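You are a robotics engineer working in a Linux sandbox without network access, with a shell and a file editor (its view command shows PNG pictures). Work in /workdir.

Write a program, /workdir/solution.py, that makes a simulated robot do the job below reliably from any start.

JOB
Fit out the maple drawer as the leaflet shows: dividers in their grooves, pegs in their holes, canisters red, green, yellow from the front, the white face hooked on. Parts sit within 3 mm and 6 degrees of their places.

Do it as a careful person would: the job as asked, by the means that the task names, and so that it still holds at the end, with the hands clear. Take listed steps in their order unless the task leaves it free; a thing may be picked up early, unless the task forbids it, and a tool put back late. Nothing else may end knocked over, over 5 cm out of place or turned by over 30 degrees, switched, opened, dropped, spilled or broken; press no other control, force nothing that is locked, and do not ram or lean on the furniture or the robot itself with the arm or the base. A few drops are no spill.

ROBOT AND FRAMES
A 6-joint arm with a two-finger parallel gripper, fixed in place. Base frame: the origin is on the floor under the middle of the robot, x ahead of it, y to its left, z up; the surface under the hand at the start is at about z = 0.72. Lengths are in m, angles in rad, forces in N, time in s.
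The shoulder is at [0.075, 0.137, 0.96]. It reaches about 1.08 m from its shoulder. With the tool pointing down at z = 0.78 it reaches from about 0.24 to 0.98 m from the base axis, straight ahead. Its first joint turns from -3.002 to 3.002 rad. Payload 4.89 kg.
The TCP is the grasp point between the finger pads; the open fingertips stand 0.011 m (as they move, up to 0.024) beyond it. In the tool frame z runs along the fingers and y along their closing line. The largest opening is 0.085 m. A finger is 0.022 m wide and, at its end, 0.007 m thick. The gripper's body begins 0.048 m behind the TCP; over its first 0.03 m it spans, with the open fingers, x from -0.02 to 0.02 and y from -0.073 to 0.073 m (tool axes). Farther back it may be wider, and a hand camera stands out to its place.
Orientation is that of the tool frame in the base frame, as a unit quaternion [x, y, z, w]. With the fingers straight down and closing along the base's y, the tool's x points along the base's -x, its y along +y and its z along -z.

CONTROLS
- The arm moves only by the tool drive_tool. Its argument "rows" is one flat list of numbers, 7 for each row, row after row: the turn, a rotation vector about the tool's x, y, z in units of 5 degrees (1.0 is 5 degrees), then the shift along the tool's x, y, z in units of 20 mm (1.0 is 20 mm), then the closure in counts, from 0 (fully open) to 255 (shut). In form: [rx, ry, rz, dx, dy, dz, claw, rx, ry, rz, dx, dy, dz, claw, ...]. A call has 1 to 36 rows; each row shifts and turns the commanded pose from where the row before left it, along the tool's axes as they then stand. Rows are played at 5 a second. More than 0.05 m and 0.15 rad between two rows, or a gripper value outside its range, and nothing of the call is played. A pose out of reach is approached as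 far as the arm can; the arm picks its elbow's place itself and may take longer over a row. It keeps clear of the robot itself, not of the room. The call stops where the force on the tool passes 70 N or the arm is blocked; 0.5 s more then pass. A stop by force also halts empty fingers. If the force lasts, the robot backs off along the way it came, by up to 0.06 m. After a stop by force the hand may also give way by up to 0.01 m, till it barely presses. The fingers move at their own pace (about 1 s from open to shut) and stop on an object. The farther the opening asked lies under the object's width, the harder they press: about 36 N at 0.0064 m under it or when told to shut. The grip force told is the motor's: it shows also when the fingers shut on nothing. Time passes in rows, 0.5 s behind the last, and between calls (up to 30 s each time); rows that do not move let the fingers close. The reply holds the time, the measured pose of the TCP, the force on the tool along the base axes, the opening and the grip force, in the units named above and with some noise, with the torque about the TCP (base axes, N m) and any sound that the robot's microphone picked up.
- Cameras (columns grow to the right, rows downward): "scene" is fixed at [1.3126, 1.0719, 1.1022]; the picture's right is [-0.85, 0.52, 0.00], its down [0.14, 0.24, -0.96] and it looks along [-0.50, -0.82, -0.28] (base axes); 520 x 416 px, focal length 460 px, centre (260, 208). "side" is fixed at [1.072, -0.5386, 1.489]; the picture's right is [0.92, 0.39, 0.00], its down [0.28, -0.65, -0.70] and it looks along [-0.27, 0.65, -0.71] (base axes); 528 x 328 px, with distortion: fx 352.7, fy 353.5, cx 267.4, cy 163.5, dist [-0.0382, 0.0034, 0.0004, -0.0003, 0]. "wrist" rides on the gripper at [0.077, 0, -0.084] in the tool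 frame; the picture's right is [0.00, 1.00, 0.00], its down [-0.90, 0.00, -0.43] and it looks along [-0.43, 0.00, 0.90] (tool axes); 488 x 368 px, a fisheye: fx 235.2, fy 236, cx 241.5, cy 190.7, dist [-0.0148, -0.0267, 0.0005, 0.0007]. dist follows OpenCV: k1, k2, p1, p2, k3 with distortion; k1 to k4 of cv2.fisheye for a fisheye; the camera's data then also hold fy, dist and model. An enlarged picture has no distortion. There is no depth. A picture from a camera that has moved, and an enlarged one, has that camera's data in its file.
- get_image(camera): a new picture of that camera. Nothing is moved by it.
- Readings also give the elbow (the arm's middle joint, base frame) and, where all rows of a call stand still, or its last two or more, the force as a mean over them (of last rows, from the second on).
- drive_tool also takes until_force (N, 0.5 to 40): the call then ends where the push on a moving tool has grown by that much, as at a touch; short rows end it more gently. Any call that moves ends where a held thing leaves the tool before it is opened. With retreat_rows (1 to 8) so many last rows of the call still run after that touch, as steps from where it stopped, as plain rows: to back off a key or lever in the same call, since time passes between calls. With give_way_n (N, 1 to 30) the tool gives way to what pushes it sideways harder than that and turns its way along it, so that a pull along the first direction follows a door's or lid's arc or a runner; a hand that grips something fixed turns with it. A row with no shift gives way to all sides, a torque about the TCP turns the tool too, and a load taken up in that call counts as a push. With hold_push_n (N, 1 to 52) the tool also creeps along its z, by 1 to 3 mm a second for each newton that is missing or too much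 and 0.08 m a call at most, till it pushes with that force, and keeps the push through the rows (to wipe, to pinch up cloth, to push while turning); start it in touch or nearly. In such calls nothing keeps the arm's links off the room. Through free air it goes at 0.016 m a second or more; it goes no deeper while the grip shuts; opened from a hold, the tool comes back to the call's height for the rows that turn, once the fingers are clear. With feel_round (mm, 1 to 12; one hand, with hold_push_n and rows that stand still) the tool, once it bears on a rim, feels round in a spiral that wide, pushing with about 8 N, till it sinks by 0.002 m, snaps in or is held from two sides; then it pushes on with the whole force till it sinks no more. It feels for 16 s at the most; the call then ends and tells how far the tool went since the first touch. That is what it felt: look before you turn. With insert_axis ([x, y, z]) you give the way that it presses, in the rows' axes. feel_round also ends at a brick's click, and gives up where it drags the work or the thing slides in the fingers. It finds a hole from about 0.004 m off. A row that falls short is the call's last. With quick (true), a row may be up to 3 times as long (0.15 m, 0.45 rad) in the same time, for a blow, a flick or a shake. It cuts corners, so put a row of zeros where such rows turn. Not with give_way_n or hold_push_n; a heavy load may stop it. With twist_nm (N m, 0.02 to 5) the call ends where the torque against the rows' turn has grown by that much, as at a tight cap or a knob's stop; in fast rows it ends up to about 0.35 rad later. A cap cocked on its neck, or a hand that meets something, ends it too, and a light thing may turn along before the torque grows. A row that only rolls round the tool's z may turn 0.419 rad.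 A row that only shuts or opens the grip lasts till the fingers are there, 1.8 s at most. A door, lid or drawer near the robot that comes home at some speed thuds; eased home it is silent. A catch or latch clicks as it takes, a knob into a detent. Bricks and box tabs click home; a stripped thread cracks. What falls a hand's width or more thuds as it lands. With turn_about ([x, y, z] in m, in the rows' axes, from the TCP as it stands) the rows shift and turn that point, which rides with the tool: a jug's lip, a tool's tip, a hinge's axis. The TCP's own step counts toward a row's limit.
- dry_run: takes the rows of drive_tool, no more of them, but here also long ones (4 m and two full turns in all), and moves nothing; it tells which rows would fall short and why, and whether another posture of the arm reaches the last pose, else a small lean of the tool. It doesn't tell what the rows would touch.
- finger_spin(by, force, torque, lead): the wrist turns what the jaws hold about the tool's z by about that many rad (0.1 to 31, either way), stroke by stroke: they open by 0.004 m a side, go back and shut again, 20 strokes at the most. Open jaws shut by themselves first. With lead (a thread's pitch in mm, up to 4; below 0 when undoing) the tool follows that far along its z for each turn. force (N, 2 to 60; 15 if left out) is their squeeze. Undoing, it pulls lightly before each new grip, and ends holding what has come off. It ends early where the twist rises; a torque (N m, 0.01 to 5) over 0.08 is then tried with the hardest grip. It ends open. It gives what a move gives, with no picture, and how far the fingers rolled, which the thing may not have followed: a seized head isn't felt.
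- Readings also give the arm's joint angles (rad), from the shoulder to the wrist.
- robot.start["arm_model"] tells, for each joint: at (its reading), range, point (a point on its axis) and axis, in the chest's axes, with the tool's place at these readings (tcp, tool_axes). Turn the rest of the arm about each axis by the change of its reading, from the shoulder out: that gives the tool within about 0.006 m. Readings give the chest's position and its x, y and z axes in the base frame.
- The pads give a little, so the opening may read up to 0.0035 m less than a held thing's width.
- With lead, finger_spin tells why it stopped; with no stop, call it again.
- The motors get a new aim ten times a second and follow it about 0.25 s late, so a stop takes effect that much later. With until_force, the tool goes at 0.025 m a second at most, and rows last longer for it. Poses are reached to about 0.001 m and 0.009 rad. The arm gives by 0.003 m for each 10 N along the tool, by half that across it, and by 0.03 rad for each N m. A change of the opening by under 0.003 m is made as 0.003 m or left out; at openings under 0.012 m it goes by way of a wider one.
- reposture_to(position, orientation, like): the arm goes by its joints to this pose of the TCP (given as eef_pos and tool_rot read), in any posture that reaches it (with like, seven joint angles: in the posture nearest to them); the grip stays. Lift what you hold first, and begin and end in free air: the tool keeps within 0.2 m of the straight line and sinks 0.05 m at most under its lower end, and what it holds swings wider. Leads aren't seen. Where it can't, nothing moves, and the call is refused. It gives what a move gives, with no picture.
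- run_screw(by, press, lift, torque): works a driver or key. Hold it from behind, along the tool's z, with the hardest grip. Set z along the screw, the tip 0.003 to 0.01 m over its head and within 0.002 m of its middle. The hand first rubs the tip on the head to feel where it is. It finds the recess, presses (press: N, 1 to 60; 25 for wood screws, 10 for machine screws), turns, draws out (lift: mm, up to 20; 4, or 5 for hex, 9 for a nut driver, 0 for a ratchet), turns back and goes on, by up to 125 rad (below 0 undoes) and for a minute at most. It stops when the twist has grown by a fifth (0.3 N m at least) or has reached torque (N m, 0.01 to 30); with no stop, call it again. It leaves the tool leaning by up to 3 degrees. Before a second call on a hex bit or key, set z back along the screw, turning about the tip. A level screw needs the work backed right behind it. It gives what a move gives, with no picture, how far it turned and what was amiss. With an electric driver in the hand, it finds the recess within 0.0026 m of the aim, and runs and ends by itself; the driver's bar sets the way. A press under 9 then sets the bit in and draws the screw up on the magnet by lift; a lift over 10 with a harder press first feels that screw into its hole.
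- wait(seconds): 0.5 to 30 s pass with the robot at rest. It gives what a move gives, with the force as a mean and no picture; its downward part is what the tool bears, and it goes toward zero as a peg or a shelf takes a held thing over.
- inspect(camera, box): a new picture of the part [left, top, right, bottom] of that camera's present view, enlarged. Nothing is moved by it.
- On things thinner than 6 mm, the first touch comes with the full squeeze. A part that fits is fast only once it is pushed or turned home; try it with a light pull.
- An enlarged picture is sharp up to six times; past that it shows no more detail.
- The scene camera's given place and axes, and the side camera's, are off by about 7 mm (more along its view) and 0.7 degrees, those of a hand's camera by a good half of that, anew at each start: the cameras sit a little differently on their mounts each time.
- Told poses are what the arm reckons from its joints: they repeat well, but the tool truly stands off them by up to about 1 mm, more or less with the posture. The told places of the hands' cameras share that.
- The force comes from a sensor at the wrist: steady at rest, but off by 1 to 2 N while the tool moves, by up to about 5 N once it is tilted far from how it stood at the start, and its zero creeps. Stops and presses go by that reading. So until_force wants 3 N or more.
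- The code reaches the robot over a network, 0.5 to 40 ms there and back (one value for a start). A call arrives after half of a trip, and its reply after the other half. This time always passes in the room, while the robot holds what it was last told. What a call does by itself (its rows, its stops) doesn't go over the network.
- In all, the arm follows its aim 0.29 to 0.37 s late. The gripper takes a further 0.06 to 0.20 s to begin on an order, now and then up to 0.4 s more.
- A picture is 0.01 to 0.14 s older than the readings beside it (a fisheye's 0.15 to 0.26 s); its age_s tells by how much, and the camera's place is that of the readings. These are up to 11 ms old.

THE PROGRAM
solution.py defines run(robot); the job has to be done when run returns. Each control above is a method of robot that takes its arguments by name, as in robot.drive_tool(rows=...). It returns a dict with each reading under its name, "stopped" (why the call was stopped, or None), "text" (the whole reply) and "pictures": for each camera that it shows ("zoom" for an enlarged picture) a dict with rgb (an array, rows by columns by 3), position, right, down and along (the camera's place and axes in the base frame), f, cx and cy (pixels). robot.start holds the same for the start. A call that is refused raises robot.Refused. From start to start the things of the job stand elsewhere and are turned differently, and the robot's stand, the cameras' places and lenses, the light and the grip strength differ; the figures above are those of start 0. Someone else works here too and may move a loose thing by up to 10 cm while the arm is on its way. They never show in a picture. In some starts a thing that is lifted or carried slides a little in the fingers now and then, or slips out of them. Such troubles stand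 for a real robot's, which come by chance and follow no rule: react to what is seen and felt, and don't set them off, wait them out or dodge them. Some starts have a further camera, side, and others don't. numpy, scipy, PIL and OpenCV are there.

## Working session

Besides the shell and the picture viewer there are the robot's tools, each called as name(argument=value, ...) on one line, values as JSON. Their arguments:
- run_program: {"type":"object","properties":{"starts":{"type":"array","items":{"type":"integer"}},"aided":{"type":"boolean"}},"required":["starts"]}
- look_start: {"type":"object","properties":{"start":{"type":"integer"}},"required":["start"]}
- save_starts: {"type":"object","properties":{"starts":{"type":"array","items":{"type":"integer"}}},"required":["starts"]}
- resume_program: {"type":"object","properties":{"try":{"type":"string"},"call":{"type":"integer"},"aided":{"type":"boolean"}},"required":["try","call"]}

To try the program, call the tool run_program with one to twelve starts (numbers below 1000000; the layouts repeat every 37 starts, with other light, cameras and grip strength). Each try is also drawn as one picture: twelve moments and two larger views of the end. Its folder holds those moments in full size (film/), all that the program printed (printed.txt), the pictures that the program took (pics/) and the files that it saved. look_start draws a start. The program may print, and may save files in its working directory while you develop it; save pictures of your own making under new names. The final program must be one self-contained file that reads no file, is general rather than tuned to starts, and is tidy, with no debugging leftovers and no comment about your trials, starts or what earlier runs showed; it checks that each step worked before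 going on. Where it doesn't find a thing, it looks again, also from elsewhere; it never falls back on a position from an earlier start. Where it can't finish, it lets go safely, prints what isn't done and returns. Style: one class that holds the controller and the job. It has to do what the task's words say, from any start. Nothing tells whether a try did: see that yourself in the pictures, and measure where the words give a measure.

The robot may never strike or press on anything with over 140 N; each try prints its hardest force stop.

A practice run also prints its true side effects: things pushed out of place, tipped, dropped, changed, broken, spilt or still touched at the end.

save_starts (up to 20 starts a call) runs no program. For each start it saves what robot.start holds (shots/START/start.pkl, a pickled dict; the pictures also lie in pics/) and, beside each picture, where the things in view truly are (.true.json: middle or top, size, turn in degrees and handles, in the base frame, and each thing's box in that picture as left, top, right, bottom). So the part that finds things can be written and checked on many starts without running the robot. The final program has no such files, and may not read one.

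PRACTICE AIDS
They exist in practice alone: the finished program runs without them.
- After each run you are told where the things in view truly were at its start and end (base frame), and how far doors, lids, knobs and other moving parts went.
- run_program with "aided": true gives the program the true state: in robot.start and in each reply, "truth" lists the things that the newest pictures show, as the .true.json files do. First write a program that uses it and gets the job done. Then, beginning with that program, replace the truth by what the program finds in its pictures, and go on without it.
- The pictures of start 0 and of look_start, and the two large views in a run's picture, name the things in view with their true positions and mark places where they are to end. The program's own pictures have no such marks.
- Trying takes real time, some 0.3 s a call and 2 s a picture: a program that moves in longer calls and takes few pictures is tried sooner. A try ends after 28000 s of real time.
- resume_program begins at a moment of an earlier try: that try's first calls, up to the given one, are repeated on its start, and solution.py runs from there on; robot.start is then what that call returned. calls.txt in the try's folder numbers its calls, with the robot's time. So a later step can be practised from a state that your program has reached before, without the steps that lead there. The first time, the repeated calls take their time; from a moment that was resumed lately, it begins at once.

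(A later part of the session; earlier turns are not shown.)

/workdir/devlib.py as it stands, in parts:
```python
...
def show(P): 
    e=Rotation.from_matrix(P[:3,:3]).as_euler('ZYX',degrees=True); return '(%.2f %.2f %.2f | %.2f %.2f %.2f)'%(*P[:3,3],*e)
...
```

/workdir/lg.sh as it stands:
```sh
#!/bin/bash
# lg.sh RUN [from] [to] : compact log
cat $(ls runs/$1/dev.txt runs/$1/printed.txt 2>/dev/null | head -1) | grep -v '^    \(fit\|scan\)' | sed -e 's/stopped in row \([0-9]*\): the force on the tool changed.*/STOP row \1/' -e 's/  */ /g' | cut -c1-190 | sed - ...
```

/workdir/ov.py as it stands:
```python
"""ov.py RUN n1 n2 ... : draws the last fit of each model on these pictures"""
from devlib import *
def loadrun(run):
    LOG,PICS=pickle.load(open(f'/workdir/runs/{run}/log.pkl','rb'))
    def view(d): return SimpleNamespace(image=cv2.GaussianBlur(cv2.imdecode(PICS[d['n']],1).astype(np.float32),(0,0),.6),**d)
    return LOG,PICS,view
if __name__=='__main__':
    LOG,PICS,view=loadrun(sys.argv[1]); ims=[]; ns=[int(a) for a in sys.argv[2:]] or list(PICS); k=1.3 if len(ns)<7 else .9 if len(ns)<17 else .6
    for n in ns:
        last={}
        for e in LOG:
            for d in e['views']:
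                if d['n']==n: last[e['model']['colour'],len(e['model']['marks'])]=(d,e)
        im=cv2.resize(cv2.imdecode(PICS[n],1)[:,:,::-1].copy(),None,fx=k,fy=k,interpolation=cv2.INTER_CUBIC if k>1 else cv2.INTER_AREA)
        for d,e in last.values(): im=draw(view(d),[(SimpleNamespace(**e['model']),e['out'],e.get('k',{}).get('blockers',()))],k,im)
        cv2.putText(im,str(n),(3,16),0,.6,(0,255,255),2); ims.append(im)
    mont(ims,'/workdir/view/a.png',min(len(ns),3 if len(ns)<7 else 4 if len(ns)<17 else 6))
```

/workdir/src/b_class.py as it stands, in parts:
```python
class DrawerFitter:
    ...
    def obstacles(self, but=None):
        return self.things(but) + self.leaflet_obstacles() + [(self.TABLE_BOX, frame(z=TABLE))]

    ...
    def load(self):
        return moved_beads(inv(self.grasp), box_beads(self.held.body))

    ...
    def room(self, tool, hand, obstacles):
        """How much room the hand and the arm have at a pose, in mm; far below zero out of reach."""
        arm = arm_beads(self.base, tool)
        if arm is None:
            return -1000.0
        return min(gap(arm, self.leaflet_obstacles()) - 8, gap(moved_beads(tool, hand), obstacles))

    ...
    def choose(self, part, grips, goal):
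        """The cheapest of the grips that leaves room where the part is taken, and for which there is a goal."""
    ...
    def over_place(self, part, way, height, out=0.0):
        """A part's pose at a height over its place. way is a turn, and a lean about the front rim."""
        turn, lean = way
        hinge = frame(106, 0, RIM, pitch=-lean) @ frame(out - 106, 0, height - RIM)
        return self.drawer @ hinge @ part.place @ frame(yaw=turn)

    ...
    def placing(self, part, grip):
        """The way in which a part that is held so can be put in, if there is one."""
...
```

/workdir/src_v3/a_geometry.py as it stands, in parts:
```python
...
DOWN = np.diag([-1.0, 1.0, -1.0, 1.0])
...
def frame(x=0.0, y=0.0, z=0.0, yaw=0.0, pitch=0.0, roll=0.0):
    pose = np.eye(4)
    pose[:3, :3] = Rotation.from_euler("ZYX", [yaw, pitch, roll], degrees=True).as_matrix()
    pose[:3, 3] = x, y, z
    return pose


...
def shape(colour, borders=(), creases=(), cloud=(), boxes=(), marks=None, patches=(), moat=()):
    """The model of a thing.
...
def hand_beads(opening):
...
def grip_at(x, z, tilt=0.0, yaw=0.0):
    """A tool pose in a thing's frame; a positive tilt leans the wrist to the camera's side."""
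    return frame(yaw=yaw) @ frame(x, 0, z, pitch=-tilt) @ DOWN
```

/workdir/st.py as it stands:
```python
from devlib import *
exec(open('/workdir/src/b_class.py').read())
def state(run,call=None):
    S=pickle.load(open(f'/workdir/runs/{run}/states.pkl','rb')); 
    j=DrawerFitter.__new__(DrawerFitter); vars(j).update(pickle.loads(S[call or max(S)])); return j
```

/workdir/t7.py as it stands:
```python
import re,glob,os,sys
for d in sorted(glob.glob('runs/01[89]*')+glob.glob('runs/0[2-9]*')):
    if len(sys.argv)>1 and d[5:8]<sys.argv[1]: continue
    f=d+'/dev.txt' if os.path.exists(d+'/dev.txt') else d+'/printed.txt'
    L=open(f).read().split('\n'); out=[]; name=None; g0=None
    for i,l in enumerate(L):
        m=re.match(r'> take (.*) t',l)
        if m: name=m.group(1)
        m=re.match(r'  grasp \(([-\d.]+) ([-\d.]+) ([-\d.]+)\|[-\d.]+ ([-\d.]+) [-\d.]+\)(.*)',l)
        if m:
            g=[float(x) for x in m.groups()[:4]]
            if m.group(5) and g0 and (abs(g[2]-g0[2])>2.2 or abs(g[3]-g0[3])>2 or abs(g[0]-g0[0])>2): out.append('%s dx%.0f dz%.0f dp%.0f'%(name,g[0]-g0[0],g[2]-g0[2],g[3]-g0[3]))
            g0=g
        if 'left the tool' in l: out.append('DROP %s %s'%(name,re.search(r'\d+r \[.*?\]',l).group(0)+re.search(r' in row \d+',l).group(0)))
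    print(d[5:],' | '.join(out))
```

run_program(starts=[13,9,22,23,24,25,26,27,28,29,30,31], aided=true)

```text
start 13: the program ran to its end; ended at 99 s after 65 calls; force stops 0; side effects: none; picture: runs/021_start13/film.png
truly, at the start (base frame, m): long notched divider middle [0.89, -0.02, 0.748], turned 94.0 degrees; long plain divider middle [0.887, 0.02, 0.748], turned 94.0 degrees; long plain divider middle [0.892, -0.06, 0.748], turned 94.0 degrees; short notched divider middle [0.898, -0.139, 0.748], turned 94.0 degrees; short notched divider middle [0.895, -0.1, 0.748], turned 94.0 degrees; walnut cup peg middle [0.737, -0.152, 0.759], turned 97.0 degrees; walnut cup peg middle [0.689, -0.158, 0.759], turned 97.0 degrees; walnut cup peg middle [0.73, -0.097, 0.759], turned 97.0 degrees; walnut cup peg middle [0.682, -0.103, 0.759], turned 97.0 degrees; walnut cup peg middle [0.723, -0.043, 0.759], turned 97.0 degrees; walnut cup peg middle [0.676, -0.048, 0.759], turned 97.0 degrees; red canister middle [0.818, 0.591, 0.754], turned 46.0 degrees; green canister middle [0.667, 0.603, 0.754], turned 64.0 degrees; yellow canister middle [0.912, 0.581, 0.754], turned 82.0 degrees; white drawer face middle [0.783, 0.492, 0.771], turned 179.0 degrees; leaflet middle [0.509, 0.204, 0.853], turned 98.0 degrees
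truly, at the end (base frame, m): long notched divider middle [0.815, 0.137, 0.75], turned 90.0 degrees; long plain divider middle [0.887, 0.02, 0.748], turned 94.0 degrees; long plain divider middle [0.892, -0.06, 0.748], turned 94.0 degrees; short notched divider middle [0.898, -0.14, 0.748], turned 94.0 degrees; short notched divider middle [0.895, -0.1, 0.748], turned 94.0 degrees; walnut cup peg middle [0.737, -0.152, 0.759], turned 97.0 degrees; walnut cup peg middle [0.689, -0.158, 0.759], turned 97.0 degrees; walnut cup peg middle [0.73, -0.097, 0.759], turned 97.0 degrees; walnut cup peg middle [0.682, -0.103, 0.759], turned 97.0 degrees; walnut cup peg middle [0.723, -0.043, 0.759], turned 97.0 degrees; walnut cup peg middle [0.676, -0.048, 0.759], turned 97.0 degrees; red canister middle [0.818, 0.591, 0.754], turned 46.0 degrees; green canister middle [0.667, 0.603, 0.754], turned 64.0 degrees; yellow canister middle [0.912, 0.581, 0.754], turned 82.0 degrees; white drawer face middle [0.783, 0.492, 0.771], turned 179.0 degrees; divider rack middle [0.892, -0.06, 0.73], turned 94.0 degrees
first plain divider: the first plain divider slipped out of the fingers
Traceback (most recent call last):
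ValueError: lost

END t99 real 220 done x--------------

start 9: the program ran to its end; ended at 565 s after 355 calls; force stops 0; side effects: none; picture: runs/021_start9/film.png
truly, at the start (base frame, m): long notched divider middle [0.906, -0.011, 0.748], turned 86.0 degrees; long plain divider middle [0.909, 0.029, 0.748], turned 86.0 degrees; long plain divider middle [0.903, -0.051, 0.748], turned 86.0 degrees; short notched divider middle [0.898, -0.13, 0.748], turned 86.0 degrees; short notched divider middle [0.901, -0.091, 0.748], turned 86.0 degrees; walnut cup peg middle [0.715, -0.196, 0.759], turned 68.0 degrees; walnut cup peg middle [0.67, -0.178, 0.759], turned 68.0 degrees; walnut cup peg middle [0.735, -0.145, 0.759], turned 68.0 degrees; walnut cup peg middle [0.691, -0.127, 0.759], turned 68.0 degrees; walnut cup peg middle [0.756, -0.094, 0.759], turned 68.0 degrees; walnut cup peg middle [0.712, -0.076, 0.759], turned 68.0 degrees; red canister middle [0.812, 0.639, 0.754], turned 72.0 degrees; green canister middle [0.708, 0.622, 0.754], turned 78.0 degrees; yellow canister middle [0.917, 0.625, 0.754], turned -57.0 degrees; white drawer face middle [0.832, 0.476, 0.771], turned -168.0 degrees; leaflet middle [0.495, 0.181, 0.853], turned 82.0 degrees
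truly, at the end (base frame, m): long notched divider middle [0.815, 0.138, 0.75], turned 90.0 degrees; long plain divider middle [0.815, 0.204, 0.75], turned 90.0 degrees; long plain divider middle [0.815, 0.267, 0.75], turned 90.0 degrees; short notched divider middle [0.848, 0.138, 0.75], turned 180.0 degrees; short notched divider middle [0.781, 0.138, 0.75], turned 180.0 degrees; walnut cup peg middle [0.754, 0.354, 0.763], turned 68.0 degrees; walnut cup peg middle [0.815, 0.299, 0.763], turned 68.0 degrees; walnut cup peg middle [0.754, 0.3, 0.763], turned 68.0 degrees; walnut cup peg middle [0.877, 0.353, 0.763], turned 68.0 degrees; walnut cup peg middle [0.815, 0.353, 0.763], turned 68.0 degrees; walnut cup peg middle [0.878, 0.299, 0.763], turned 67.0 degrees; red canister middle [0.882, 0.235, 0.762], turned 90.0 degrees; green canister middle [0.816, 0.236, 0.762], turned 90.0 degrees; yellow canister middle [0.751, 0.236, 0.762], turned -90.0 degrees; white drawer face middle [0.941, 0.23, 0.768], turned 90.0 degrees
The drawer is fitted out.

END t566 real 1142 done xxxxxxxxxxxxxxx

start 22: the program ran to its end; ended at 144 s after 93 calls; force stops 0; side effects: none; picture: runs/021_start22/film.png
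truly, at the start (base frame, m): long notched divider middle [0.906, -0.103, 0.748], turned 85.0 degrees; long plain divider middle [0.91, -0.063, 0.748], turned 85.0 degrees; long plain divider middle [0.903, -0.143, 0.748], turned 85.0 degrees; short notched divider middle [0.895, -0.222, 0.748], turned 85.0 degrees; short notched divider middle [0.899, -0.183, 0.748], turned 85.0 degrees; walnut cup peg middle [0.691, -0.169, 0.759], turned 95.0 degrees; walnut cup peg middle [0.643, -0.174, 0.759], turned 95.0 degrees; walnut cup peg middle [0.685, -0.114, 0.759], turned 95.0 degrees; walnut cup peg middle [0.638, -0.119, 0.759], turned 95.0 degrees; walnut cup peg middle [0.68, -0.06, 0.759], turned 95.0 degrees; walnut cup peg middle [0.633, -0.064, 0.759], turned 95.0 degrees; red canister middle [0.799, 0.575, 0.754], turned 89.0 degrees; green canister middle [0.63, 0.555, 0.754], turned 56.0 degrees; yellow canister middle [0.891, 0.556, 0.754], turned 75.0 degrees; white drawer face middle [0.733, 0.46, 0.771], turned 178.0 degrees; white tube bulb middle [0.695, -0.46, 0.775], turned 90.0 degrees
truly, at the end (base frame, m): long notched divider middle [0.816, 0.087, 0.751], turned 90.0 degrees; long plain divider middle [0.815, 0.154, 0.75], turned 90.0 degrees; long plain divider middle [0.816, 0.216, 0.75], turned 90.0 degrees; short notched divider middle [0.895, -0.222, 0.748], turned 85.0 degrees; short notched divider middle [0.768, 0.089, 0.778], turned -90.0 degrees; walnut cup peg middle [0.691, -0.169, 0.759], turned 95.0 degrees; walnut cup peg middle [0.643, -0.174, 0.759], turned 95.0 degrees; walnut cup peg middle [0.685, -0.114, 0.759], turned 95.0 degrees; walnut cup peg middle [0.638, -0.119, 0.759], turned 95.0 degrees; walnut cup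 peg middle [0.68, -0.06, 0.759], turned 95.0 degrees; walnut cup peg middle [0.633, -0.064, 0.759], turned 95.0 degrees; red canister middle [0.799, 0.575, 0.754], turned 89.0 degrees; green canister middle [0.63, 0.555, 0.754], turned 56.0 degrees; yellow canister middle [0.891, 0.556, 0.754], turned 75.0 degrees; white drawer face middle [0.733, 0.46, 0.771], turned 178.0 degrees; maple drawer box middle [0.815, 0.18, 0.759], turned 90.0 degrees
back short divider: the back short divider slipped out of the fingers
Traceback (most recent call last):
ValueError: lost

END t144 real 296 done xxx------------

start 23: the program ran to its end; ended at 467 s after 317 calls; force stops 0; side effects: none; picture: runs/021_start23/film.png
truly, at the start (base frame, m): long notched divider middle [0.881, -0.199, 0.748], turned 91.0 degrees; long plain divider middle [0.88, -0.159, 0.748], turned 91.0 degrees; long plain divider middle [0.882, -0.239, 0.748], turned 91.0 degrees; short notched divider middle [0.884, -0.319, 0.748], turned 91.0 degrees; short notched divider middle [0.883, -0.279, 0.748], turned 91.0 degrees; walnut cup peg middle [0.734, -0.281, 0.759], turned 94.0 degrees; walnut cup peg middle [0.686, -0.284, 0.759], turned 94.0 degrees; walnut cup peg middle [0.73, -0.226, 0.759], turned 94.0 degrees; walnut cup peg middle [0.682, -0.229, 0.759], turned 94.0 degrees; walnut cup peg middle [0.727, -0.171, 0.759], turned 94.0 degrees; walnut cup peg middle [0.679, -0.174, 0.759], turned 94.0 degrees; red canister middle [0.804, 0.486, 0.754], turned 130.0 degrees; green canister middle [0.704, 0.492, 0.754], turned 98.0 degrees; yellow canister middle [0.911, 0.473, 0.754], turned 69.0 degrees; white drawer face middle [0.776, 0.342, 0.771],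 turned -168.0 degrees; leaflet middle [0.502, 0.018, 0.853], turned 97.0 degrees
truly, at the end (base frame, m): long notched divider middle [0.814, -0.014, 0.75], turned 90.0 degrees; long plain divider middle [0.815, 0.053, 0.75], turned 90.0 degrees; long plain divider middle [0.815, 0.116, 0.75], turned 90.0 degrees; short notched divider middle [0.848, -0.014, 0.75], turned 180.0 degrees; short notched divider middle [0.78, -0.014, 0.75], turned 180.0 degrees; walnut cup peg middle [0.753, 0.202, 0.763], turned 94.0 degrees; walnut cup peg middle [0.814, 0.149, 0.763], turned 94.0 degrees; walnut cup peg middle [0.753, 0.148, 0.763], turned 94.0 degrees; walnut cup peg middle [0.877, 0.203, 0.763], turned 94.0 degrees; walnut cup peg middle [0.815, 0.202, 0.763], turned 94.0 degrees; walnut cup peg middle [0.877, 0.148, 0.763], turned 94.0 degrees; red canister middle [0.881, 0.084, 0.762], turned 90.0 degrees; green canister middle [0.816, 0.084, 0.762], turned 90.0 degrees; yellow canister middle [0.75, 0.084, 0.762], turned -90.0 degrees; white drawer face middle [0.94, 0.08, 0.768], turned 90.0 degrees; maple drawer box middle [0.814, 0.079, 0.759], turned 90.0 degrees
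The drawer is fitted out.

END t467 real 1000 done xxxxxxxxxxxxxxx

start 24: the program ran to its end; ended at 468 s after 307 calls; force stops 0; side effects: none; picture: runs/021_start24/film.png
truly, at the start (base frame, m): long notched divider middle [0.896, -0.17, 0.748], turned 83.0 degrees; long plain divider middle [0.901, -0.13, 0.748], turned 83.0 degrees; long plain divider middle [0.891, -0.209, 0.748], turned 83.0 degrees; short notched divider middle [0.881, -0.289, 0.748], turned 83.0 degrees; short notched divider middle [0.886, -0.249, 0.748], turned 83.0 degrees; walnut cup peg middle [0.676, -0.289, 0.759], turned 87.0 degrees; walnut cup peg middle [0.628, -0.287, 0.759], turned 87.0 degrees; walnut cup peg middle [0.679, -0.234, 0.759], turned 87.0 degrees; walnut cup peg middle [0.631, -0.232, 0.759], turned 87.0 degrees; walnut cup peg middle [0.682, -0.179, 0.759], turned 87.0 degrees; walnut cup peg middle [0.634, -0.177, 0.759], turned 87.0 degrees; red canister middle [0.82, 0.42, 0.754], turned 92.0 degrees; green canister middle [0.649, 0.477, 0.754], turned 54.0 degrees; yellow canister middle [0.936, 0.429, 0.754], turned 124.0 degrees; white drawer face middle [0.797, 0.322, 0.771], turned 175.0 degrees; leaflet middle [0.473, 0.065, 0.853], turned 87.0 degrees
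truly, at the end (base frame, m): long notched divider middle [0.816, -0.013, 0.75], turned 90.0 degrees; long plain divider middle [0.816, 0.054, 0.75], turned 90.0 degrees; long plain divider middle [0.816, 0.116, 0.75], turned 90.0 degrees; short notched divider middle [0.85, -0.013, 0.75], turned 180.0 degrees; short notched divider middle [0.782, -0.012, 0.75], turned 180.0 degrees; walnut cup peg middle [0.754, 0.203, 0.763], turned 87.0 degrees; walnut cup peg middle [0.815, 0.149, 0.763], turned 87.0 degrees; walnut cup peg middle [0.754, 0.149, 0.763], turned 87.0 degrees; walnut cup peg middle [0.878, 0.203, 0.763], turned 87.0 degrees; walnut cup peg middle [0.816, 0.203, 0.763], turned 87.0 degrees; walnut cup peg middle [0.877, 0.149, 0.763], turned 87.0 degrees; red canister middle [0.883, 0.086, 0.762], turned 90.0 degrees; green canister middle [0.816, 0.086, 0.762], turned 90.0 degrees; yellow canister middle [0.75, 0.086, 0.762], turned 90.0 degrees; white drawer face middle [0.941, 0.081, 0.768], turned 90.0 degrees; maple drawer box middle [0.815, 0.08, 0.759], turned 90.0 degrees
The drawer is fitted out.

END t468 real 1067 done xxxxxxxxxxxxxxx

start 25: the program ran to its end; ended at 107 s after 73 calls; force stops 0; side effects: none; picture: runs/021_start25/film.png
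truly, at the start (base frame, m): long notched divider middle [0.819, -0.186, 0.748], turned 91.0 degrees; long plain divider middle [0.818, -0.146, 0.748], turned 91.0 degrees; long plain divider middle [0.82, -0.226, 0.748], turned 91.0 degrees; short notched divider middle [0.822, -0.306, 0.748], turned 91.0 degrees; short notched divider middle [0.821, -0.266, 0.748], turned 91.0 degrees; walnut cup peg middle [0.57, -0.266, 0.759], turned 66.0 degrees; walnut cup peg middle [0.526, -0.247, 0.759], turned 66.0 degrees; walnut cup peg middle [0.592, -0.216, 0.759], turned 66.0 degrees; walnut cup peg middle [0.548, -0.197, 0.759], turned 66.0 degrees; walnut cup peg middle [0.614, -0.166, 0.759], turned 66.0 degrees; walnut cup peg middle [0.57, -0.146, 0.759], turned 66.0 degrees; red canister middle [0.769, 0.487, 0.754], turned 80.0 degrees; green canister middle [0.577, 0.493, 0.754], turned -10.0 degrees; yellow canister middle [0.91, 0.501, 0.754], turned 72.0 degrees; white drawer face middle [0.735, 0.39, 0.771], turned -180.0 degrees; leaflet middle [0.425, 0.213, 0.853], turned 87.0 degrees
truly, at the end (base frame, m): long notched divider middle [0.766, 0.037, 0.75], turned 90.0 degrees; long plain divider middle [0.766, 0.103, 0.75], turned 90.0 degrees; long plain divider middle [0.787, -0.108, 0.742], turned 91.0 degrees; short notched divider middle [0.822, -0.306, 0.748], turned 91.0 degrees; short notched divider middle [0.821, -0.266, 0.748], turned 91.0 degrees; walnut cup peg middle [0.57, -0.266, 0.759], turned 66.0 degrees; walnut cup peg middle [0.526, -0.247, 0.759], turned 66.0 degrees; walnut cup peg middle [0.592, -0.216, 0.759], turned 66.0 degrees; walnut cup peg middle [0.548, -0.197, 0.759], turned 66.0 degrees; walnut cup peg middle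 [0.614, -0.166, 0.759], turned 66.0 degrees; walnut cup peg middle [0.57, -0.146, 0.759], turned 66.0 degrees; red canister middle [0.769, 0.487, 0.754], turned 80.0 degrees; green canister middle [0.577, 0.493, 0.754], turned -10.0 degrees; yellow canister middle [0.91, 0.501, 0.754], turned 72.0 degrees; white drawer face middle [0.735, 0.39, 0.771], turned -180.0 degrees; maple drawer box middle [0.765, 0.13, 0.759], turned 90.0 degrees
second plain divider: the second plain divider slipped out of the fingers
Traceback (most recent call last):
ValueError: lost

END t107 real 229 done xx-------------

start 26: the program ran to its end; ended at 460 s after 310 calls; force stops 0; side effects: none; picture: runs/021_start26/film.png
truly, at the start (base frame, m): long notched divider middle [0.774, -0.123, 0.748], turned 103.0 degrees; long plain divider middle [0.766, -0.084, 0.748], turned 103.0 degrees; long plain divider middle [0.783, -0.162, 0.748], turned 103.0 degrees; short notched divider middle [0.801, -0.24, 0.748], turned 103.0 degrees; short notched divider middle [0.792, -0.201, 0.748], turned 103.0 degrees; walnut cup peg middle [0.616, -0.227, 0.759], turned 93.0 degrees; walnut cup peg middle [0.568, -0.229, 0.759], turned 93.0 degrees; walnut cup peg middle [0.613, -0.172, 0.759], turned 93.0 degrees; walnut cup peg middle [0.566, -0.174, 0.759], turned 93.0 degrees; walnut cup peg middle [0.611, -0.117, 0.759], turned 93.0 degrees; walnut cup peg middle [0.563, -0.119, 0.759], turned 93.0 degrees; red canister middle [0.721, 0.475, 0.754], turned -6.0 degrees; green canister middle [0.507, 0.46, 0.754], turned -180.0 degrees; yellow canister middle [0.86, 0.462, 0.754], turned -151.0 degrees; white drawer face middle [0.735, 0.351, 0.771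], turned 175.0 degrees; leaflet middle [0.417, 0.076, 0.853], turned 94.0 degrees
truly, at the end (base frame, m): long notched divider middle [0.715, 0.038, 0.75], turned 90.0 degrees; long plain divider middle [0.716, 0.104, 0.75], turned 90.0 degrees; long plain divider middle [0.715, 0.167, 0.75], turned 90.0 degrees; short notched divider middle [0.749, 0.037, 0.75], turned 180.0 degrees; short notched divider middle [0.681, 0.039, 0.75], turned 180.0 degrees; walnut cup peg middle [0.653, 0.254, 0.763], turned 93.0 degrees; walnut cup peg middle [0.715, 0.2, 0.763], turned 93.0 degrees; walnut cup peg middle [0.653, 0.199, 0.763], turned 93.0 degrees; walnut cup peg middle [0.777, 0.253, 0.763], turned 93.0 degrees; walnut cup peg middle [0.715, 0.253, 0.763], turned 93.0 degrees; walnut cup peg middle [0.777, 0.199, 0.763], turned 93.0 degrees; red canister middle [0.782, 0.136, 0.762], turned -90.0 degrees; green canister middle [0.717, 0.136, 0.762], turned 90.0 degrees; yellow canister middle [0.651, 0.136, 0.762], turned -90.0 degrees; white drawer face middle [0.841, 0.131, 0.768], turned 90.0 degrees; maple drawer box middle [0.715, 0.13, 0.759], turned 90.0 degrees
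The drawer is fitted out.

END t460 real 945 done xxxxxxxxxxxxxxx

start 27: the program ran to its end; ended at 429 s after 293 calls; force stops 0; side effects: none; picture: runs/021_start27/film.png
truly, at the start (base frame, m): long notched divider middle [0.805, -0.006, 0.748], turned 86.0 degrees; long plain divider middle [0.808, 0.034, 0.748], turned 86.0 degrees; long plain divider middle [0.803, -0.046, 0.748], turned 86.0 degrees; short notched divider middle [0.797, -0.126, 0.748], turned 86.0 degrees; short notched divider middle [0.8, -0.086, 0.748], turned 86.0 degrees; walnut cup peg middle [0.659, -0.108, 0.759], turned 95.0 degrees; walnut cup peg middle [0.611, -0.111, 0.759], turned 95.0 degrees; walnut cup peg middle [0.654, -0.053, 0.759], turned 95.0 degrees; walnut cup peg middle [0.607, -0.057, 0.759], turned 95.0 degrees; walnut cup peg middle [0.65, 0.002, 0.759], turned 95.0 degrees; walnut cup peg middle [0.602, -0.002, 0.759], turned 95.0 degrees; red canister middle [0.752, 0.684, 0.754], turned 92.0 degrees; green canister middle [0.595, 0.634, 0.754], turned 67.0 degrees; yellow canister middle [0.849, 0.646, 0.754], turned 104.0 degrees; white drawer face middle [0.746, 0.525, 0.771], turned -175.0 degrees; peg block middle [0.631, -0.055, 0.728], turned 95.0 degrees
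truly, at the end (base frame, m): long notched divider middle [0.766, 0.188, 0.75], turned 90.0 degrees; long plain divider middle [0.766, 0.253, 0.75], turned 90.0 degrees; long plain divider middle [0.766, 0.316, 0.75], turned 90.0 degrees; short notched divider middle [0.8, 0.187, 0.75], turned -180.0 degrees; short notched divider middle [0.732, 0.188, 0.75], turned -180.0 degrees; walnut cup peg middle [0.703, 0.403, 0.763], turned 95.0 degrees; walnut cup peg middle [0.766, 0.348, 0.763], turned 95.0 degrees; walnut cup peg middle [0.704, 0.348, 0.763], turned 95.0 degrees; walnut cup peg middle [0.827, 0.403, 0.763], turned 95.0 degrees; walnut cup peg middle [0.766, 0.403, 0.763], turned 95.0 degrees; walnut cup peg middle [0.827, 0.349, 0.763], turned 95.0 degrees; red canister middle [0.831, 0.285, 0.762], turned 90.0 degrees; green canister middle [0.765, 0.284, 0.762], turned 90.0 degrees; yellow canister middle [0.701, 0.285, 0.762], turned 90.0 degrees; white drawer face middle [0.746, 0.525, 0.771], turned -175.0 degrees; maple drawer box middle [0.765, 0.28, 0.759], turned 90.0 degrees
Traceback (most recent call last):
ValueError: lost

END t429 real 912 done xxxxxxxxxxxxx--

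start 28: the program ran to its end; ended at 54 s after 32 calls; force stops 0; side effects: none; picture: runs/021_start28/film.png
truly, at the start (base frame, m): long notched divider middle [0.858, -0.133, 0.748], turned 89.0 degrees; long plain divider middle [0.859, -0.093, 0.748], turned 89.0 degrees; long plain divider middle [0.857, -0.173, 0.748], turned 89.0 degrees; short notched divider middle [0.856, -0.253, 0.748], turned 89.0 degrees; short notched divider middle [0.856, -0.213, 0.748], turned 89.0 degrees; walnut cup peg middle [0.66, -0.248, 0.759], turned 64.0 degrees; walnut cup peg middle [0.616, -0.227, 0.759], turned 64.0 degrees; walnut cup peg middle [0.684, -0.198, 0.759], turned 64.0 degrees; walnut cup peg middle [0.64, -0.177, 0.759], turned 64.0 degrees; walnut cup peg middle [0.707, -0.149, 0.759], turned 64.0 degrees; walnut cup peg middle [0.664, -0.128, 0.759], turned 64.0 degrees; red canister middle [0.751, 0.571, 0.754], turned 83.0 degrees; green canister middle [0.541, 0.569, 0.754], turned -83.0 degrees; yellow canister middle [0.866, 0.576, 0.754], turned 70.0 degrees; white drawer face middle [0.747, 0.479, 0.771], turned 180.0 degrees; white tube bulb middle [0.645, -0.46, 0.775], turned 90.0 degrees
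truly, at the end (base frame, m): long notched divider middle [0.859, -0.133, 0.748], turned 88.0 degrees; long plain divider middle [0.859, -0.093, 0.748], turned 89.0 degrees; long plain divider middle [0.857, -0.173, 0.748], turned 89.0 degrees; short notched divider middle [0.856, -0.253, 0.748], turned 89.0 degrees; short notched divider middle [0.856, -0.213, 0.748], turned 89.0 degrees; walnut cup peg middle [0.66, -0.248, 0.759], turned 64.0 degrees; walnut cup peg middle [0.616, -0.227, 0.759], turned 64.0 degrees; walnut cup peg middle [0.684, -0.198, 0.759], turned 64.0 degrees; walnut cup peg middle [0.64, -0.177, 0.759], turned 64.0 degrees; walnut cup peg middle [0.707, -0.149, 0.759], turned 64.0 degrees; walnut cup peg middle [0.664, -0.128, 0.759], turned 64.0 degrees; red canister middle [0.751, 0.571, 0.754], turned 83.0 degrees; green canister middle [0.541, 0.569, 0.754], turned -83.0 degrees; yellow canister middle [0.866, 0.576, 0.754], turned 70.0 degrees; white drawer face middle [0.747, 0.479, 0.771], turned 180.0 degrees; divider rack middle [0.857, -0.173, 0.73], turned 89.0 degrees
long notched divider: the long notched divider slipped out of the fingers
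Traceback (most recent call last):
ValueError: lost

END t54 real 95 done ---------------

start 29: the program ran to its end; ended at 285 s after 185 calls; force stops 0; side effects: none; picture: runs/021_start29/film.png
truly, at the start (base frame, m): long notched divider middle [0.892, -0.114, 0.748], turned 120.0 degrees; long plain divider middle [0.872, -0.079, 0.748], turned 120.0 degrees; long plain divider middle [0.912, -0.149, 0.748], turned 120.0 degrees; short notched divider middle [0.952, -0.218, 0.748], turned 120.0 degrees; short notched divider middle [0.932, -0.183, 0.748], turned 120.0 degrees; walnut cup peg middle [0.695, -0.236, 0.759], turned 76.0 degrees; walnut cup peg middle [0.648, -0.225, 0.759], turned 76.0 degrees; walnut cup peg middle [0.708, -0.182, 0.759], turned 76.0 degrees; walnut cup peg middle [0.661, -0.171, 0.759], turned 76.0 degrees; walnut cup peg middle [0.721, -0.129, 0.759], turned 76.0 degrees; walnut cup peg middle [0.674, -0.118, 0.759], turned 76.0 degrees; red canister middle [0.774, 0.496, 0.754], turned 85.0 degrees; green canister middle [0.662, 0.516, 0.754], turned -135.0 degrees; yellow canister middle [0.888, 0.55, 0.754], turned 86.0 degrees; white drawer face middle [0.783, 0.407, 0.771], turned 178.0 degrees; leaflet middle [0.476, 0.12, 0.853], turned 93.0 degrees
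truly, at the end (base frame, m): long notched divider middle [0.815, 0.088, 0.75], turned 90.0 degrees; long plain divider middle [0.816, 0.153, 0.75], turned 90.0 degrees; long plain divider middle [0.815, 0.217, 0.75], turned 90.0 degrees; short notched divider middle [0.849, 0.087, 0.75], turned 180.0 degrees; short notched divider middle [0.781, 0.088, 0.75], turned -180.0 degrees; walnut cup peg middle [0.695, -0.236, 0.759], turned 76.0 degrees; walnut cup peg middle [0.648, -0.225, 0.759], turned 76.0 degrees; walnut cup peg middle [0.708, -0.182, 0.759], turned 76.0 degrees; walnut cup peg middle [0.595, -0.176, 0.753], turned 76.0 degrees; walnut cup peg middle [0.721, -0.129, 0.759], turned 76.0 degrees; walnut cup peg middle [0.877, 0.249, 0.763], turned 77.0 degrees; red canister middle [0.774, 0.496, 0.754], turned 85.0 degrees; green canister middle [0.662, 0.516, 0.754], turned -135.0 degrees; yellow canister middle [0.888, 0.55, 0.754], turned 86.0 degrees; white drawer face middle [0.783, 0.407, 0.771], turned 178.0 degrees; peg block middle [0.685, -0.177, 0.728], turned 76.0 degrees
peg 2: the peg 2 did not go in
peg 2: the peg 2 did not go in
peg 2: the peg 2 did not go in
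peg 2: the peg 2 did not go in
Not done: peg 2, peg 3, peg 4, peg 5, peg 6, red canister, green canister, yellow canister, white face

END t285 real 557 done xxxxxx---------

start 30: the program ran to its end; ended at 478 s after 337 calls; force stops 0; side effects: none; picture: runs/021_start30/film.png
truly, at the start (base frame, m): long notched divider middle [0.843, -0.039, 0.748], turned 72.0 degrees; long plain divider middle [0.855, -0.001, 0.748], turned 72.0 degrees; long plain divider middle [0.83, -0.077, 0.748], turned 72.0 degrees; short notched divider middle [0.806, -0.154, 0.748], turned 72.0 degrees; short notched divider middle [0.818, -0.116, 0.748], turned 72.0 degrees; walnut cup peg middle [0.588, -0.054, 0.759], turned 97.0 degrees; walnut cup peg middle [0.54, -0.06, 0.759], turned 97.0 degrees; walnut cup peg middle [0.581, 0.0, 0.759], turned 97.0 degrees; walnut cup peg middle [0.534, -0.005, 0.759], turned 97.0 degrees; walnut cup peg middle [0.575, 0.055, 0.759], turned 97.0 degrees; walnut cup peg middle [0.527, 0.049, 0.759], turned 97.0 degrees; red canister middle [0.757, 0.637, 0.754], turned 120.0 degrees; green canister middle [0.596, 0.595, 0.754], turned 107.0 degrees; yellow canister middle [0.856, 0.59, 0.754], turned -112.0 degrees; white drawer face middle [0.734, 0.475, 0.771], turned -168.0 degrees; peg block middle [0.558, -0.002, 0.728], turned 97.0 degrees
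truly, at the end (base frame, m): long notched divider middle [0.765, 0.137, 0.75], turned 90.0 degrees; long plain divider middle [0.765, 0.203, 0.75], turned 90.0 degrees; long plain divider middle [0.765, 0.266, 0.75], turned 90.0 degrees; short notched divider middle [0.799, 0.137, 0.75], turned 180.0 degrees; short notched divider middle [0.732, 0.137, 0.75], turned 180.0 degrees; walnut cup peg middle [0.704, 0.353, 0.763], turned 97.0 degrees; walnut cup peg middle [0.765, 0.299, 0.763], turned 97.0 degrees; walnut cup peg middle [0.704, 0.299, 0.763], turned 97.0 degrees; walnut cup peg middle [0.827, 0.353, 0.763], turned 97.0 degrees; walnut cup peg middle [0.766, 0.352, 0.763], turned 97.0 degrees; walnut cup peg middle [0.827, 0.299, 0.763], turned 97.0 degrees; red canister middle [0.831, 0.234, 0.762], turned 90.0 degrees; green canister middle [0.766, 0.235, 0.762], turned 90.0 degrees; yellow canister middle [0.861, 0.585, 0.754], turned -115.0 degrees; white drawer face middle [0.734, 0.475, 0.771], turned -168.0 degrees; drawer front rest middle [0.735, 0.471, 0.733], turned 102.0 degrees
Not done: yellow canister, white face

END t478 real 979 done xxxxxxxxxxxxx--

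start 31: the program ran to its end; ended at 444 s after 303 calls; force stops 0; side effects: none; picture: runs/021_start31/film.png
truly, at the start (base frame, m): long notched divider middle [0.758, -0.029, 0.748], turned 99.0 degrees; long plain divider middle [0.752, 0.01, 0.748], turned 99.0 degrees; long plain divider middle [0.764, -0.069, 0.748], turned 99.0 degrees; short notched divider middle [0.776, -0.148, 0.748], turned 99.0 degrees; short notched divider middle [0.77, -0.109, 0.748], turned 99.0 degrees; walnut cup peg middle [0.603, -0.043, 0.759], turned 98.0 degrees; walnut cup peg middle [0.556, -0.05, 0.759], turned 98.0 degrees; walnut cup peg middle [0.595, 0.012, 0.759], turned 98.0 degrees; walnut cup peg middle [0.547, 0.005, 0.759], turned 98.0 degrees; walnut cup peg middle [0.587, 0.066, 0.759], turned 98.0 degrees; walnut cup peg middle [0.539, 0.059, 0.759], turned 98.0 degrees; red canister middle [0.704, 0.665, 0.754], turned 77.0 degrees; green canister middle [0.575, 0.654, 0.754], turned -24.0 degrees; yellow canister middle [0.825, 0.652, 0.754], turned 145.0 degrees; white drawer face middle [0.712, 0.539, 0.771], turned -172.0 degrees; leaflet middle [0.365, 0.292, 0.853], turned 90.0 degrees
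truly, at the end (base frame, m): long notched divider middle [0.716, 0.188, 0.75], turned 90.0 degrees; long plain divider middle [0.716, 0.254, 0.75], turned 90.0 degrees; long plain divider middle [0.716, 0.316, 0.75], turned 90.0 degrees; short notched divider middle [0.75, 0.189, 0.75], turned -180.0 degrees; short notched divider middle [0.682, 0.189, 0.75], turned 180.0 degrees; walnut cup peg middle [0.654, 0.404, 0.763], turned 99.0 degrees; walnut cup peg middle [0.716, 0.35, 0.763], turned 99.0 degrees; walnut cup peg middle [0.654, 0.35, 0.763], turned 99.0 degrees; walnut cup peg middle [0.777, 0.404, 0.763], turned 99.0 degrees; walnut cup peg middle [0.716, 0.403, 0.763], turned 99.0 degrees; walnut cup peg middle [0.777, 0.349, 0.763], turned 99.0 degrees; red canister middle [0.782, 0.285, 0.762], turned 90.0 degrees; green canister middle [0.716, 0.285, 0.762], turned -90.0 degrees; yellow canister middle [0.65, 0.285, 0.762], turned 90.0 degrees; white drawer face middle [0.841, 0.28, 0.768], turned 90.0 degrees; maple drawer box middle [0.715, 0.28, 0.759], turned 90.0 degrees
The drawer is fitted out.

END t444 real 970 done xxxxxxxxxxxxxxx
```

```bash
cd /workdir && python3 t7.py 021; ./lg.sh 021_start29 | awk '/fit_part peg 2/,0' | head -50; ./lg.sh 021_start30 | awk '/fit_part yellow/,0' | head -40; ./lg.sh 021_start27 | awk '/fit_part yellow/,0' | cut -c1-170 | tail -32
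```

```text
021_start13 long notched divider dx0 dz4 dp-1 | DROP first plain divider 4r [886.7  19.3 805.6] in row 4
021_start22 DROP back short divider 20r [720.8  56.2 915.3] in row 16
021_start23 
021_start24 red canister dx2 dz-0 dp2
021_start25 DROP second plain divider 8r [766.5 -30.1 862.7] in row 6
021_start26 red canister dx3 dz-1 dp2 | green canister dx-3 dz-1 dp1 | yellow canister dx2 dz-1 dp1
021_start27 
021_start28 DROP long notched divider 4r [ 860.2 -131.7  800.4] in row 4
021_start29 
021_start30 green canister dx2 dz-1 dp2
021_start31 green canister dx2 dz-1 dp1
021_start9 first plain divider dx0 dz-13 dp-0 | first plain divider dx0 dz-7 dp0 | green canister dx2 dz-1 dp2
> fit_part peg 2 t222
> take peg 2 t222
 #145 t225.9 14r [ 661.7 -171.6 833.7] F [0.15, -0.33, -0.1] T [0.0, 0.09, 0.01] w31.5 
> check_place peg 2 t226
 = 0.8665540456184037 q0.95 (-0.74 0.44 -0.09|-1.65 0.02 -0.01)
 #147 t227.1 2r [ 661.5 -170.4 818.3] F [0.8, -0.2, -0.1] T [0.04, 0.11, 0.03] w31.5 
 #148 t229.2 7r until_force=5 [ 661.1 -170.4 787.5] F [0.7, 0.1, -0.6] T [-0.01, 0.1, 0.02] w31.5 
 #149 t230.4 1r [ 661.1 -170.3 787.5] F [0.56, 0.07, -0.27] T [-0.02, 0.06, 0.03] w15.6 
 #150 t231.9 4r [ 661.3 -170.2 822.3] F [0.33, 0.32, -0.71] T [-0.04, 0.07, -0.01] w15.6 
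 grasp (-0.72 1.09 62.79|-0.00 0.00 0.00)
> put_in peg 2 t232
> set_down peg 2 t232
 #151 t233.7 5r [ 594.3 -174.9 802.4] F [0.14, -0.15, -0.5] T [0.0, -0.02, 0.03] w15.6 
 #152 t236.2 8r until_force=4 [ 594.5 -174.9 781.8] F [0.1, 0.2, 0.5] T [-0.06, 0.0, 0.03] w15.6 STOP row 8
> let_go peg 2 t236
 #153 t238.1 1r [ 594.3 -175.4 781.7] F [0.21, 0.13, 0.04] T [-0.02, 0.02, 0.02] w85.1 
 #154 t239.5 4r [ 594.2 -175.4 833.1] F [-0.04, 0.31, -0.11] T [-0.03, 0.0, -0.01] w85.1 
peg 2: the peg 2 did not go in
> take peg 2 t240
 #155 t240.8 3r [ 595.8 -176.7 828.6] F [0.46, -0.33, -0.38] T [0.03, 0.07, 0.02] w32.5 
> check_place peg 2 t241
 = 1.1530719513444456 q0.97 (-0.81 0.79 -0.21|0.29 0.00 0.02)
 #157 t242.0 2r [ 595. -174.7 813.6] F [-0.4, -0.4, -0.1] T [0.06, -0.06, 0.03] w32.5 
 #158 t244.1 7r until_force=5 [ 594.7 -174.7 782.2] F [0.5, -0.4, -0.2] T [0.05, 0.06, 0.04] w32.5 
 #159 t245.4 1r [ 594.7 -174.7 782.2] F [0.36, -0.52, -0.12] T [0.1, 0.05, 0.03] w15.6 
 #160 t246.9 4r [ 594.7 -174.5 817.8] F [0.17, -0.57, -0.4] T [0.06, 0.04, 0.01] w15.6 
 grasp (0.12 1.09 62.45|-0.00 0.00 0.00)
> put_in peg 2 t247
> set_down peg 2 t247
 #161 t248.3 3r [ 595.4 -175.6 802. ] F [0.56, -0.15, -0.33] T [-0.01, 0.09, 0.04] w15.6 
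 #162 t250.6 8r until_force=4 [ 595.5 -175.7 782.4] F [1.2, -0.5, 0.1] T [0.04, 0.13, 0.02] w15.6 STOP row 8
> let_go peg 2 t251
 #163 t252.5 1r [ 595.4 -175.7 782.3] F [0.82, -0.57, -0.17] T [0.05, 0.12, 0.02] w85.1 
 #164 t254.0 4r [ 595.5 -175.7 833.1] F [-0.38, -0.32, 0.08] T [0.07, -0.05, 0.0] w85.1 
peg 2: the peg 2 did not go in
> take peg 2 t254
 #165 t256.0 3r [ 595.2 -176.5 829.5] F [0.11, 0.0, 0.0] T [0.01, -0.01, 0.03] w31.9 
> check_place peg 2 t256
 = 0.31402494127016656 q0.97 (-0.18 0.07 -0.25|-1.00 0.00 0.04)
 #167 t257.1 2r [ 595.8 -176.1 813.3] F [0.5, 0.6, -0.1] T [-0.08, 0.07, 0.04] w31.9 
 #168 t259.2 7r until_force=5 [ 595.2 -175.9 782.4] F [0.1, 0.1, -0.2] T [0.0, 0.01, 0.03] w31.9 
 #169 t260.7 1r [ 595.1 -175.9 782.4] F [0.32, 0.35, 0.08] T [-0.02, 0.09, 0.03] w15.6 
 #170 t262.2 4r [ 595.2 -175.7 817.4] F [0.58, -0.47, 0.17] T [0.1, 0.14, 0.02] w15.6 
 grasp (0.00 1.09 62.65|0.00 0.00 0.00)
> put_in peg 2 t262
> set_down peg 2 t262
 #171 t263.6 3r [ 595.2 -175.6 802. ] F [0.45, -0.18, -0.36] T [0.05, 0.06, 0.03] w15.6 
 #172 t266.0 8r until_force=4 [ 595.6 -175.6 782.6] F [0.0, -0.2, 0.1] T [0.02, -0.02, 0.04] w15.6 STOP row 8
> let_go peg 2 t266
 #173 t267.9 1r [ 595.5 -175.5 782.5] F [-0.1, -0.13, -0.32] T [0.02, 0.02, 0.03] w85.1 
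> fit_part yellow canister t372
> bring_nearer yellow canister t372
> take yellow canister t372
 #257 t375.5 12r [848. 580.9 820.2] F [-1.37, -0.57, 0.3] T [0.05, -0.2, -0.02] w85.1 
> check_place yellow canister t376
 = 1.400265155917218 q0.76 (-0.96 -0.81 0.62|0.42 0.02 -0.01)
 #259 t376.6 2r [851.1 582.1 808. ] F [-1.4, -1.1, 0.2] T [0.1, -0.17, 0.02] w85.1 
 #260 t378.7 7r until_force=5 [857.7 588.2 781. ] F [-1.1, -1.0, 0.4] T [0.08, -0.13, 0.01] w85.1 
 #261 t380.6 1r [857.8 588.2 781.4] F [-0.76, -1.3, 0.97] T [0.05, -0.08, 0.04] w78.8 
 #262 t381.7 1r [858. 588.3 780.7] F [-0.7, -1.13, 0.43] T [0.08, -0.07, 0.05] w85.1 
 #263 t382.7 2r [848.1 579.7 823.6] F [-0.8, -0.4, 0.1] T [0.02, -0.1, 0.0] w85.1 
> locate yellow canister t383
 #264 t385.0 8r [ 722.2 555.5 1018.5] F [-1.12, -0.94, 0.43] T [0.01, -0.02, 0.02] w85.1 
> bring_nearer yellow canister t385
> take yellow canister t385
 #267 t388.6 8r [849.9 578.1 822.1] F [-0.62, -0.5, 0.76] T [0.1, -0.13, 0.02] w85.1 
> check_place yellow canister t389
 = 0.5544636650750586 q0.78 (-0.26 -0.47 0.11|-0.34 0.02 -0.00)
 #269 t389.8 2r [852.2 581.7 807.9] F [-1.7, -1.1, 0.0] T [0.12, -0.23, -0.01] w85.1 
 #270 t391.9 7r until_force=5 [858.8 586.6 780.9] F [-1.6, -0.7, 0.8] T [0.02, -0.18, -0.01] w85.1 
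 #271 t393.8 1r [859.2 586.9 781. ] F [-1.79, -1.01, 1.83] T [0.01, -0.14, -0.01] w79.2 
 #272 t394.8 1r [858.4 586.5 780.6] F [-1.47, -0.71, 0.78] T [0.08, -0.15, 0.01] w85.1 
 #273 t395.9 2r [849.3 578.4 822.1] F [-1.1, -0.7, 0.7] T [0.03, -0.1, 0.0] w85.1 
> locate yellow canister t396
 #274 t398.2 8r [ 721.6 556.2 1018.2] F [-0.99, -0.71, 0.56] T [0.02, 0.11, 0.0] w85.1 
> bring_nearer yellow canister t398
> take yellow canister t398
 #277 t401.9 8r [850.8 576.6 822.3] F [-0.77, -0.18, 0.59] T [0.05, -0.13, 0.03] w85.1 
> check_place yellow canister t402
 = 0.4659577088123249 q0.75 (-0.10 0.39 0.24|-0.19 0.02 -0.00)
 #279 t403.1 2r [853.5 580.1 807.8] F [-1.2, -1.2, 0.8] T [0.09, -0.12, 0.04] w85.1 
 #280 t405.2 7r until_force=5 [860.3 585.8 781.8] F [-1.3, -0.9, 0.7] T [0.07, -0.15, -0.01] w85.1 
 #281 t407.1 1r [860.2 586.2 781.8] F [-1.32, -1.3, 0.96] T [0.08, -0.16, 0.01] w79.2 
 #282 t408.1 1r [860.2 586.2 781.5] F [-1.31, -1.24, 0.57] T [0.07, -0.14, 0.01] w85.1 
 #283 t409.2 2r [850.5 577. 822.7] F [-1.2, -0.6, -0.4] T [0.09, -0.18, -0.02] w85.1 
> locate yellow canister t409
 #284 t411.5 8r [ 722.2 556.1 1018.6] F [-1.5, -1.09, 0.61] T [0.01, 0.0, 0.01] w85.1 
> bring_nearer yellow canister t412
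> take yellow canister t412
 #287 t415.2 8r [851.9 576.6 822.3] F [-0.62, -0.52, 0.41] T [0.13, -0.18, 0.03] w85.1 
STATE 285
> locate yellow canister t417
 #286 t419.3 7r [753.8 308.1 928.6] F [-1.44, -0.5, 1.24] T [0.02, -0.07, 0.01] w85.3 
 #288 t422.6 13r [703.4 268.3 958.5] F [0.19, -0.53, 0.07] T [0.12, -0.06, -0.01] w85.3 
 #290 t425.7 12r [685.6 277.5 958.4] F [0.31, -0.82, 0.25] T [0.11, 0.04, 0.0] w85.3 
 #292 t428.9 12r [687.9 297.6 957.8] F [0.19, -0.51, 0.59] T [0.08, 0.02, -0.01] w85.3 
Traceback (most recent call last):
 File "solution.py", line 1488, in run
 PLAN(job)
 ~~~~^^^^^
 File "solution.py", line 1495, in PLAN
 def PLAN(job): job.run()
 ~~~~~~~^^
 File "solution.py", line 1413, in run
 if not part.done and not self.fit_part(part):
 ~~~~~~~~~~~~~^^^^^^
 File "solution.py", line 1463, in g
 print('>', name, *[x.name for x in a if hasattr(x, 'name')], 't%.0f' % self.robot.t); r = f(self, *a, **k)
 ~^^^^^^^^^^^^^^^
 File "solution.py", line 1395, in fit_part
 self.work_on(part)
 ~~~~~~~~~~~~^^^^^^
 File "solution.py", line 1385, in work_on
 self.locate(part)
 ~~~~~~~~~~~^^^^^^
 File "solution.py", line 1463, in g
 print('>', name, *[x.name for x in a if hasattr(x, 'name')], 't%.0f' % self.robot.t); r = f(self, *a, **k)
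 ~^^^^^^^^^^^^^^^
 File "solution.py", line 977, in locate
 raise ValueError("lost")
ValueError: lost
TRUTH [{'name': 'long notched divider', 'centre': [0.766, 0.188, 0.75], 'size': [0.008, 0.207, 0.045], 'yaw': 90.0, 'tilt': 0, 'foot_top_z': [0.728, 0.773]}, {'name': 'lo
```

```bash
cd /workdir && ./lg.sh 021_start27 | awk '/fit_part yellow/,/STATE 285/' | cut -c1-170 | tail -22; ./lg.sh 021_start30 | awk '/fit_part yellow/,0' | grep -c .; python3 - <<'EOF'
from st import *
import pickle
S=sorted(pickle.load(open('runs/021_start30/states.pkl','rb'))); j=state('021_start30',S[-1]); p=j.canisters[2]
ch=j.choose(p,j.pinches,j.free_spot); print(show(p.pose),show(ch[0]@DOWN),show(p.pose@ch[0]@DOWN))
S=sorted(pickle.load(open('runs/021_start29/states.pkl','rb'))); j=state('021_start29',S[-1]); p=j.pegs[1]
ch=j.choose(p,j.grips,j.placing); print(show(ch[0]@DOWN),j.placing(p,ch[0]), j.placing(p,grip_at(0,62.8)@frame(y=1.1)),show(j.drawer))
for h in (0,25,85):
    t=j.over_place(p,(0,0),h)@grip_at(0,63); print(h,j.room(t,hand_beads(24),j.obstacles(but=p)), np.hypot(*(t[:3,3]-j.base)[:2]))
EOF
```

```text
 = 0.8696885445363716 q0.57 (-0.37 -0.01 0.62|-0.45 0.02 0.00)
 #272 t395.9 2r [671.7 631.9 819.9] F [0.1, -0.7, 0.4] T [0.1, 0.01, 0.01] w72.4 
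 #273 t397.9 7r until_force=5 [671.7 631.7 789. ] F [0.0, -0.7, 0.5] T [0.09, 0.0, 0.0] w72.4 
 #274 t400.0 1r [671.7 631.7 789.3] F [0.04, -0.61, 0.77] T [0.1, 0.01, -0.01] w52.0 
 #275 t401.5 4r [671.6 631.8 808.3] F [-0.28, -0.64, -1.08] T [0.09, -0.06, 0.01] w52.0 
 grasp (0.27 -0.73 68.42|0.00 0.00 0.00)
> put_in yellow canister t402
 #276 t405.5 16r [700.7 284.9 880.6] F [0.03, -0.62, -0.55] T [0.12, -0.05, 0.0] w52.0 
> sight yellow canister t406
 grasp (1.55 -0.90 68.11|0.00 0.54 0.00) drawer (766.76 280.76 719.35|0.21 -0.03 -0.01) None held (699.60 285.55 812.41|0.15 -0.38 -0.12)
 TRUTH yellow canister [0.699, 0.285, 0.846] 90.0 0 [0.811, 0.88]
 #279 t407.1 4r [702.4 284.5 871.4] F [0.07, -0.36, -0.55] T [0.06, 0.0, 0.01] w52.0 
 #280 t408.8 5r [702.1 284.4 859.2] F [0.05, -0.53, -0.44] T [0.06, -0.01, 0.03] w52.0 
 #281 t410.8 7r [702.4 284.8 835. ] F [0.09, -0.57, -0.39] T [0.09, -0.01, 0.0] w52.0 
 #282 t413.7 11r until_force=14 [702.3 284.8 797. ] F [-2.2, -1.38, 8.49] T [0.1, -0.04, 0.01] w52.0 
> let_go yellow canister t414
 #283 t415.6 1r [702.3 284.8 797. ] F [0.3, -0.69, 0.72] T [0.09, 0.02, 0.01] w61.2 
 #284 t417.2 5r [702.2 284.7 870.6] F [-0.37, -0.66, 0.38] T [0.09, -0.02, -0.01] w61.2 
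> is_seated yellow canister t417
> shows_in_place yellow canister t417
 = False q0.90 (1.83 -0.15 2.43|-0.03 -0.00 0.00)
STATE 285
107
(858.58 588.98 719.51 | -22.46 0.00 0.00) (0.00 0.00 59.00 | 66.00 -25.00 -0.00) (858.58 588.98 778.51 | 43.54 -25.00 0.00)
(0.00 0.00 63.00 | 13.73 0.00 0.00) (-13.726842858492727, 0) None (815.33 179.64 719.72 | 0.02 -0.01 0.01)
0 0.9999999999999432 871.4797982824477
25 6.999999999999972 871.4726430553776
85 55.99547369915056 871.4554705569975
```

```bash
cd /workdir && python3 ov.py 021_start30 258 268 278 && cp view/a.png view/b.png && python3 ov.py 021_start27 283 284 285 287 289 291 2>&1 | tail -1
```

```text
KeyError: 283
```

```bash
cd /workdir && python3 ov.py 021_start27 271 277 285 && python3 - <<'EOF'
import cv2,numpy as np
a=cv2.imread('view/a.png'); b=cv2.imread('view/b.png'); print(a.shape,b.shape)
cv2.imwrite('view/a.png',np.vstack([a,b[:,:a.shape[1]]]))
EOF
```

```text
(634, 1902, 3) (634, 1902, 3)
```

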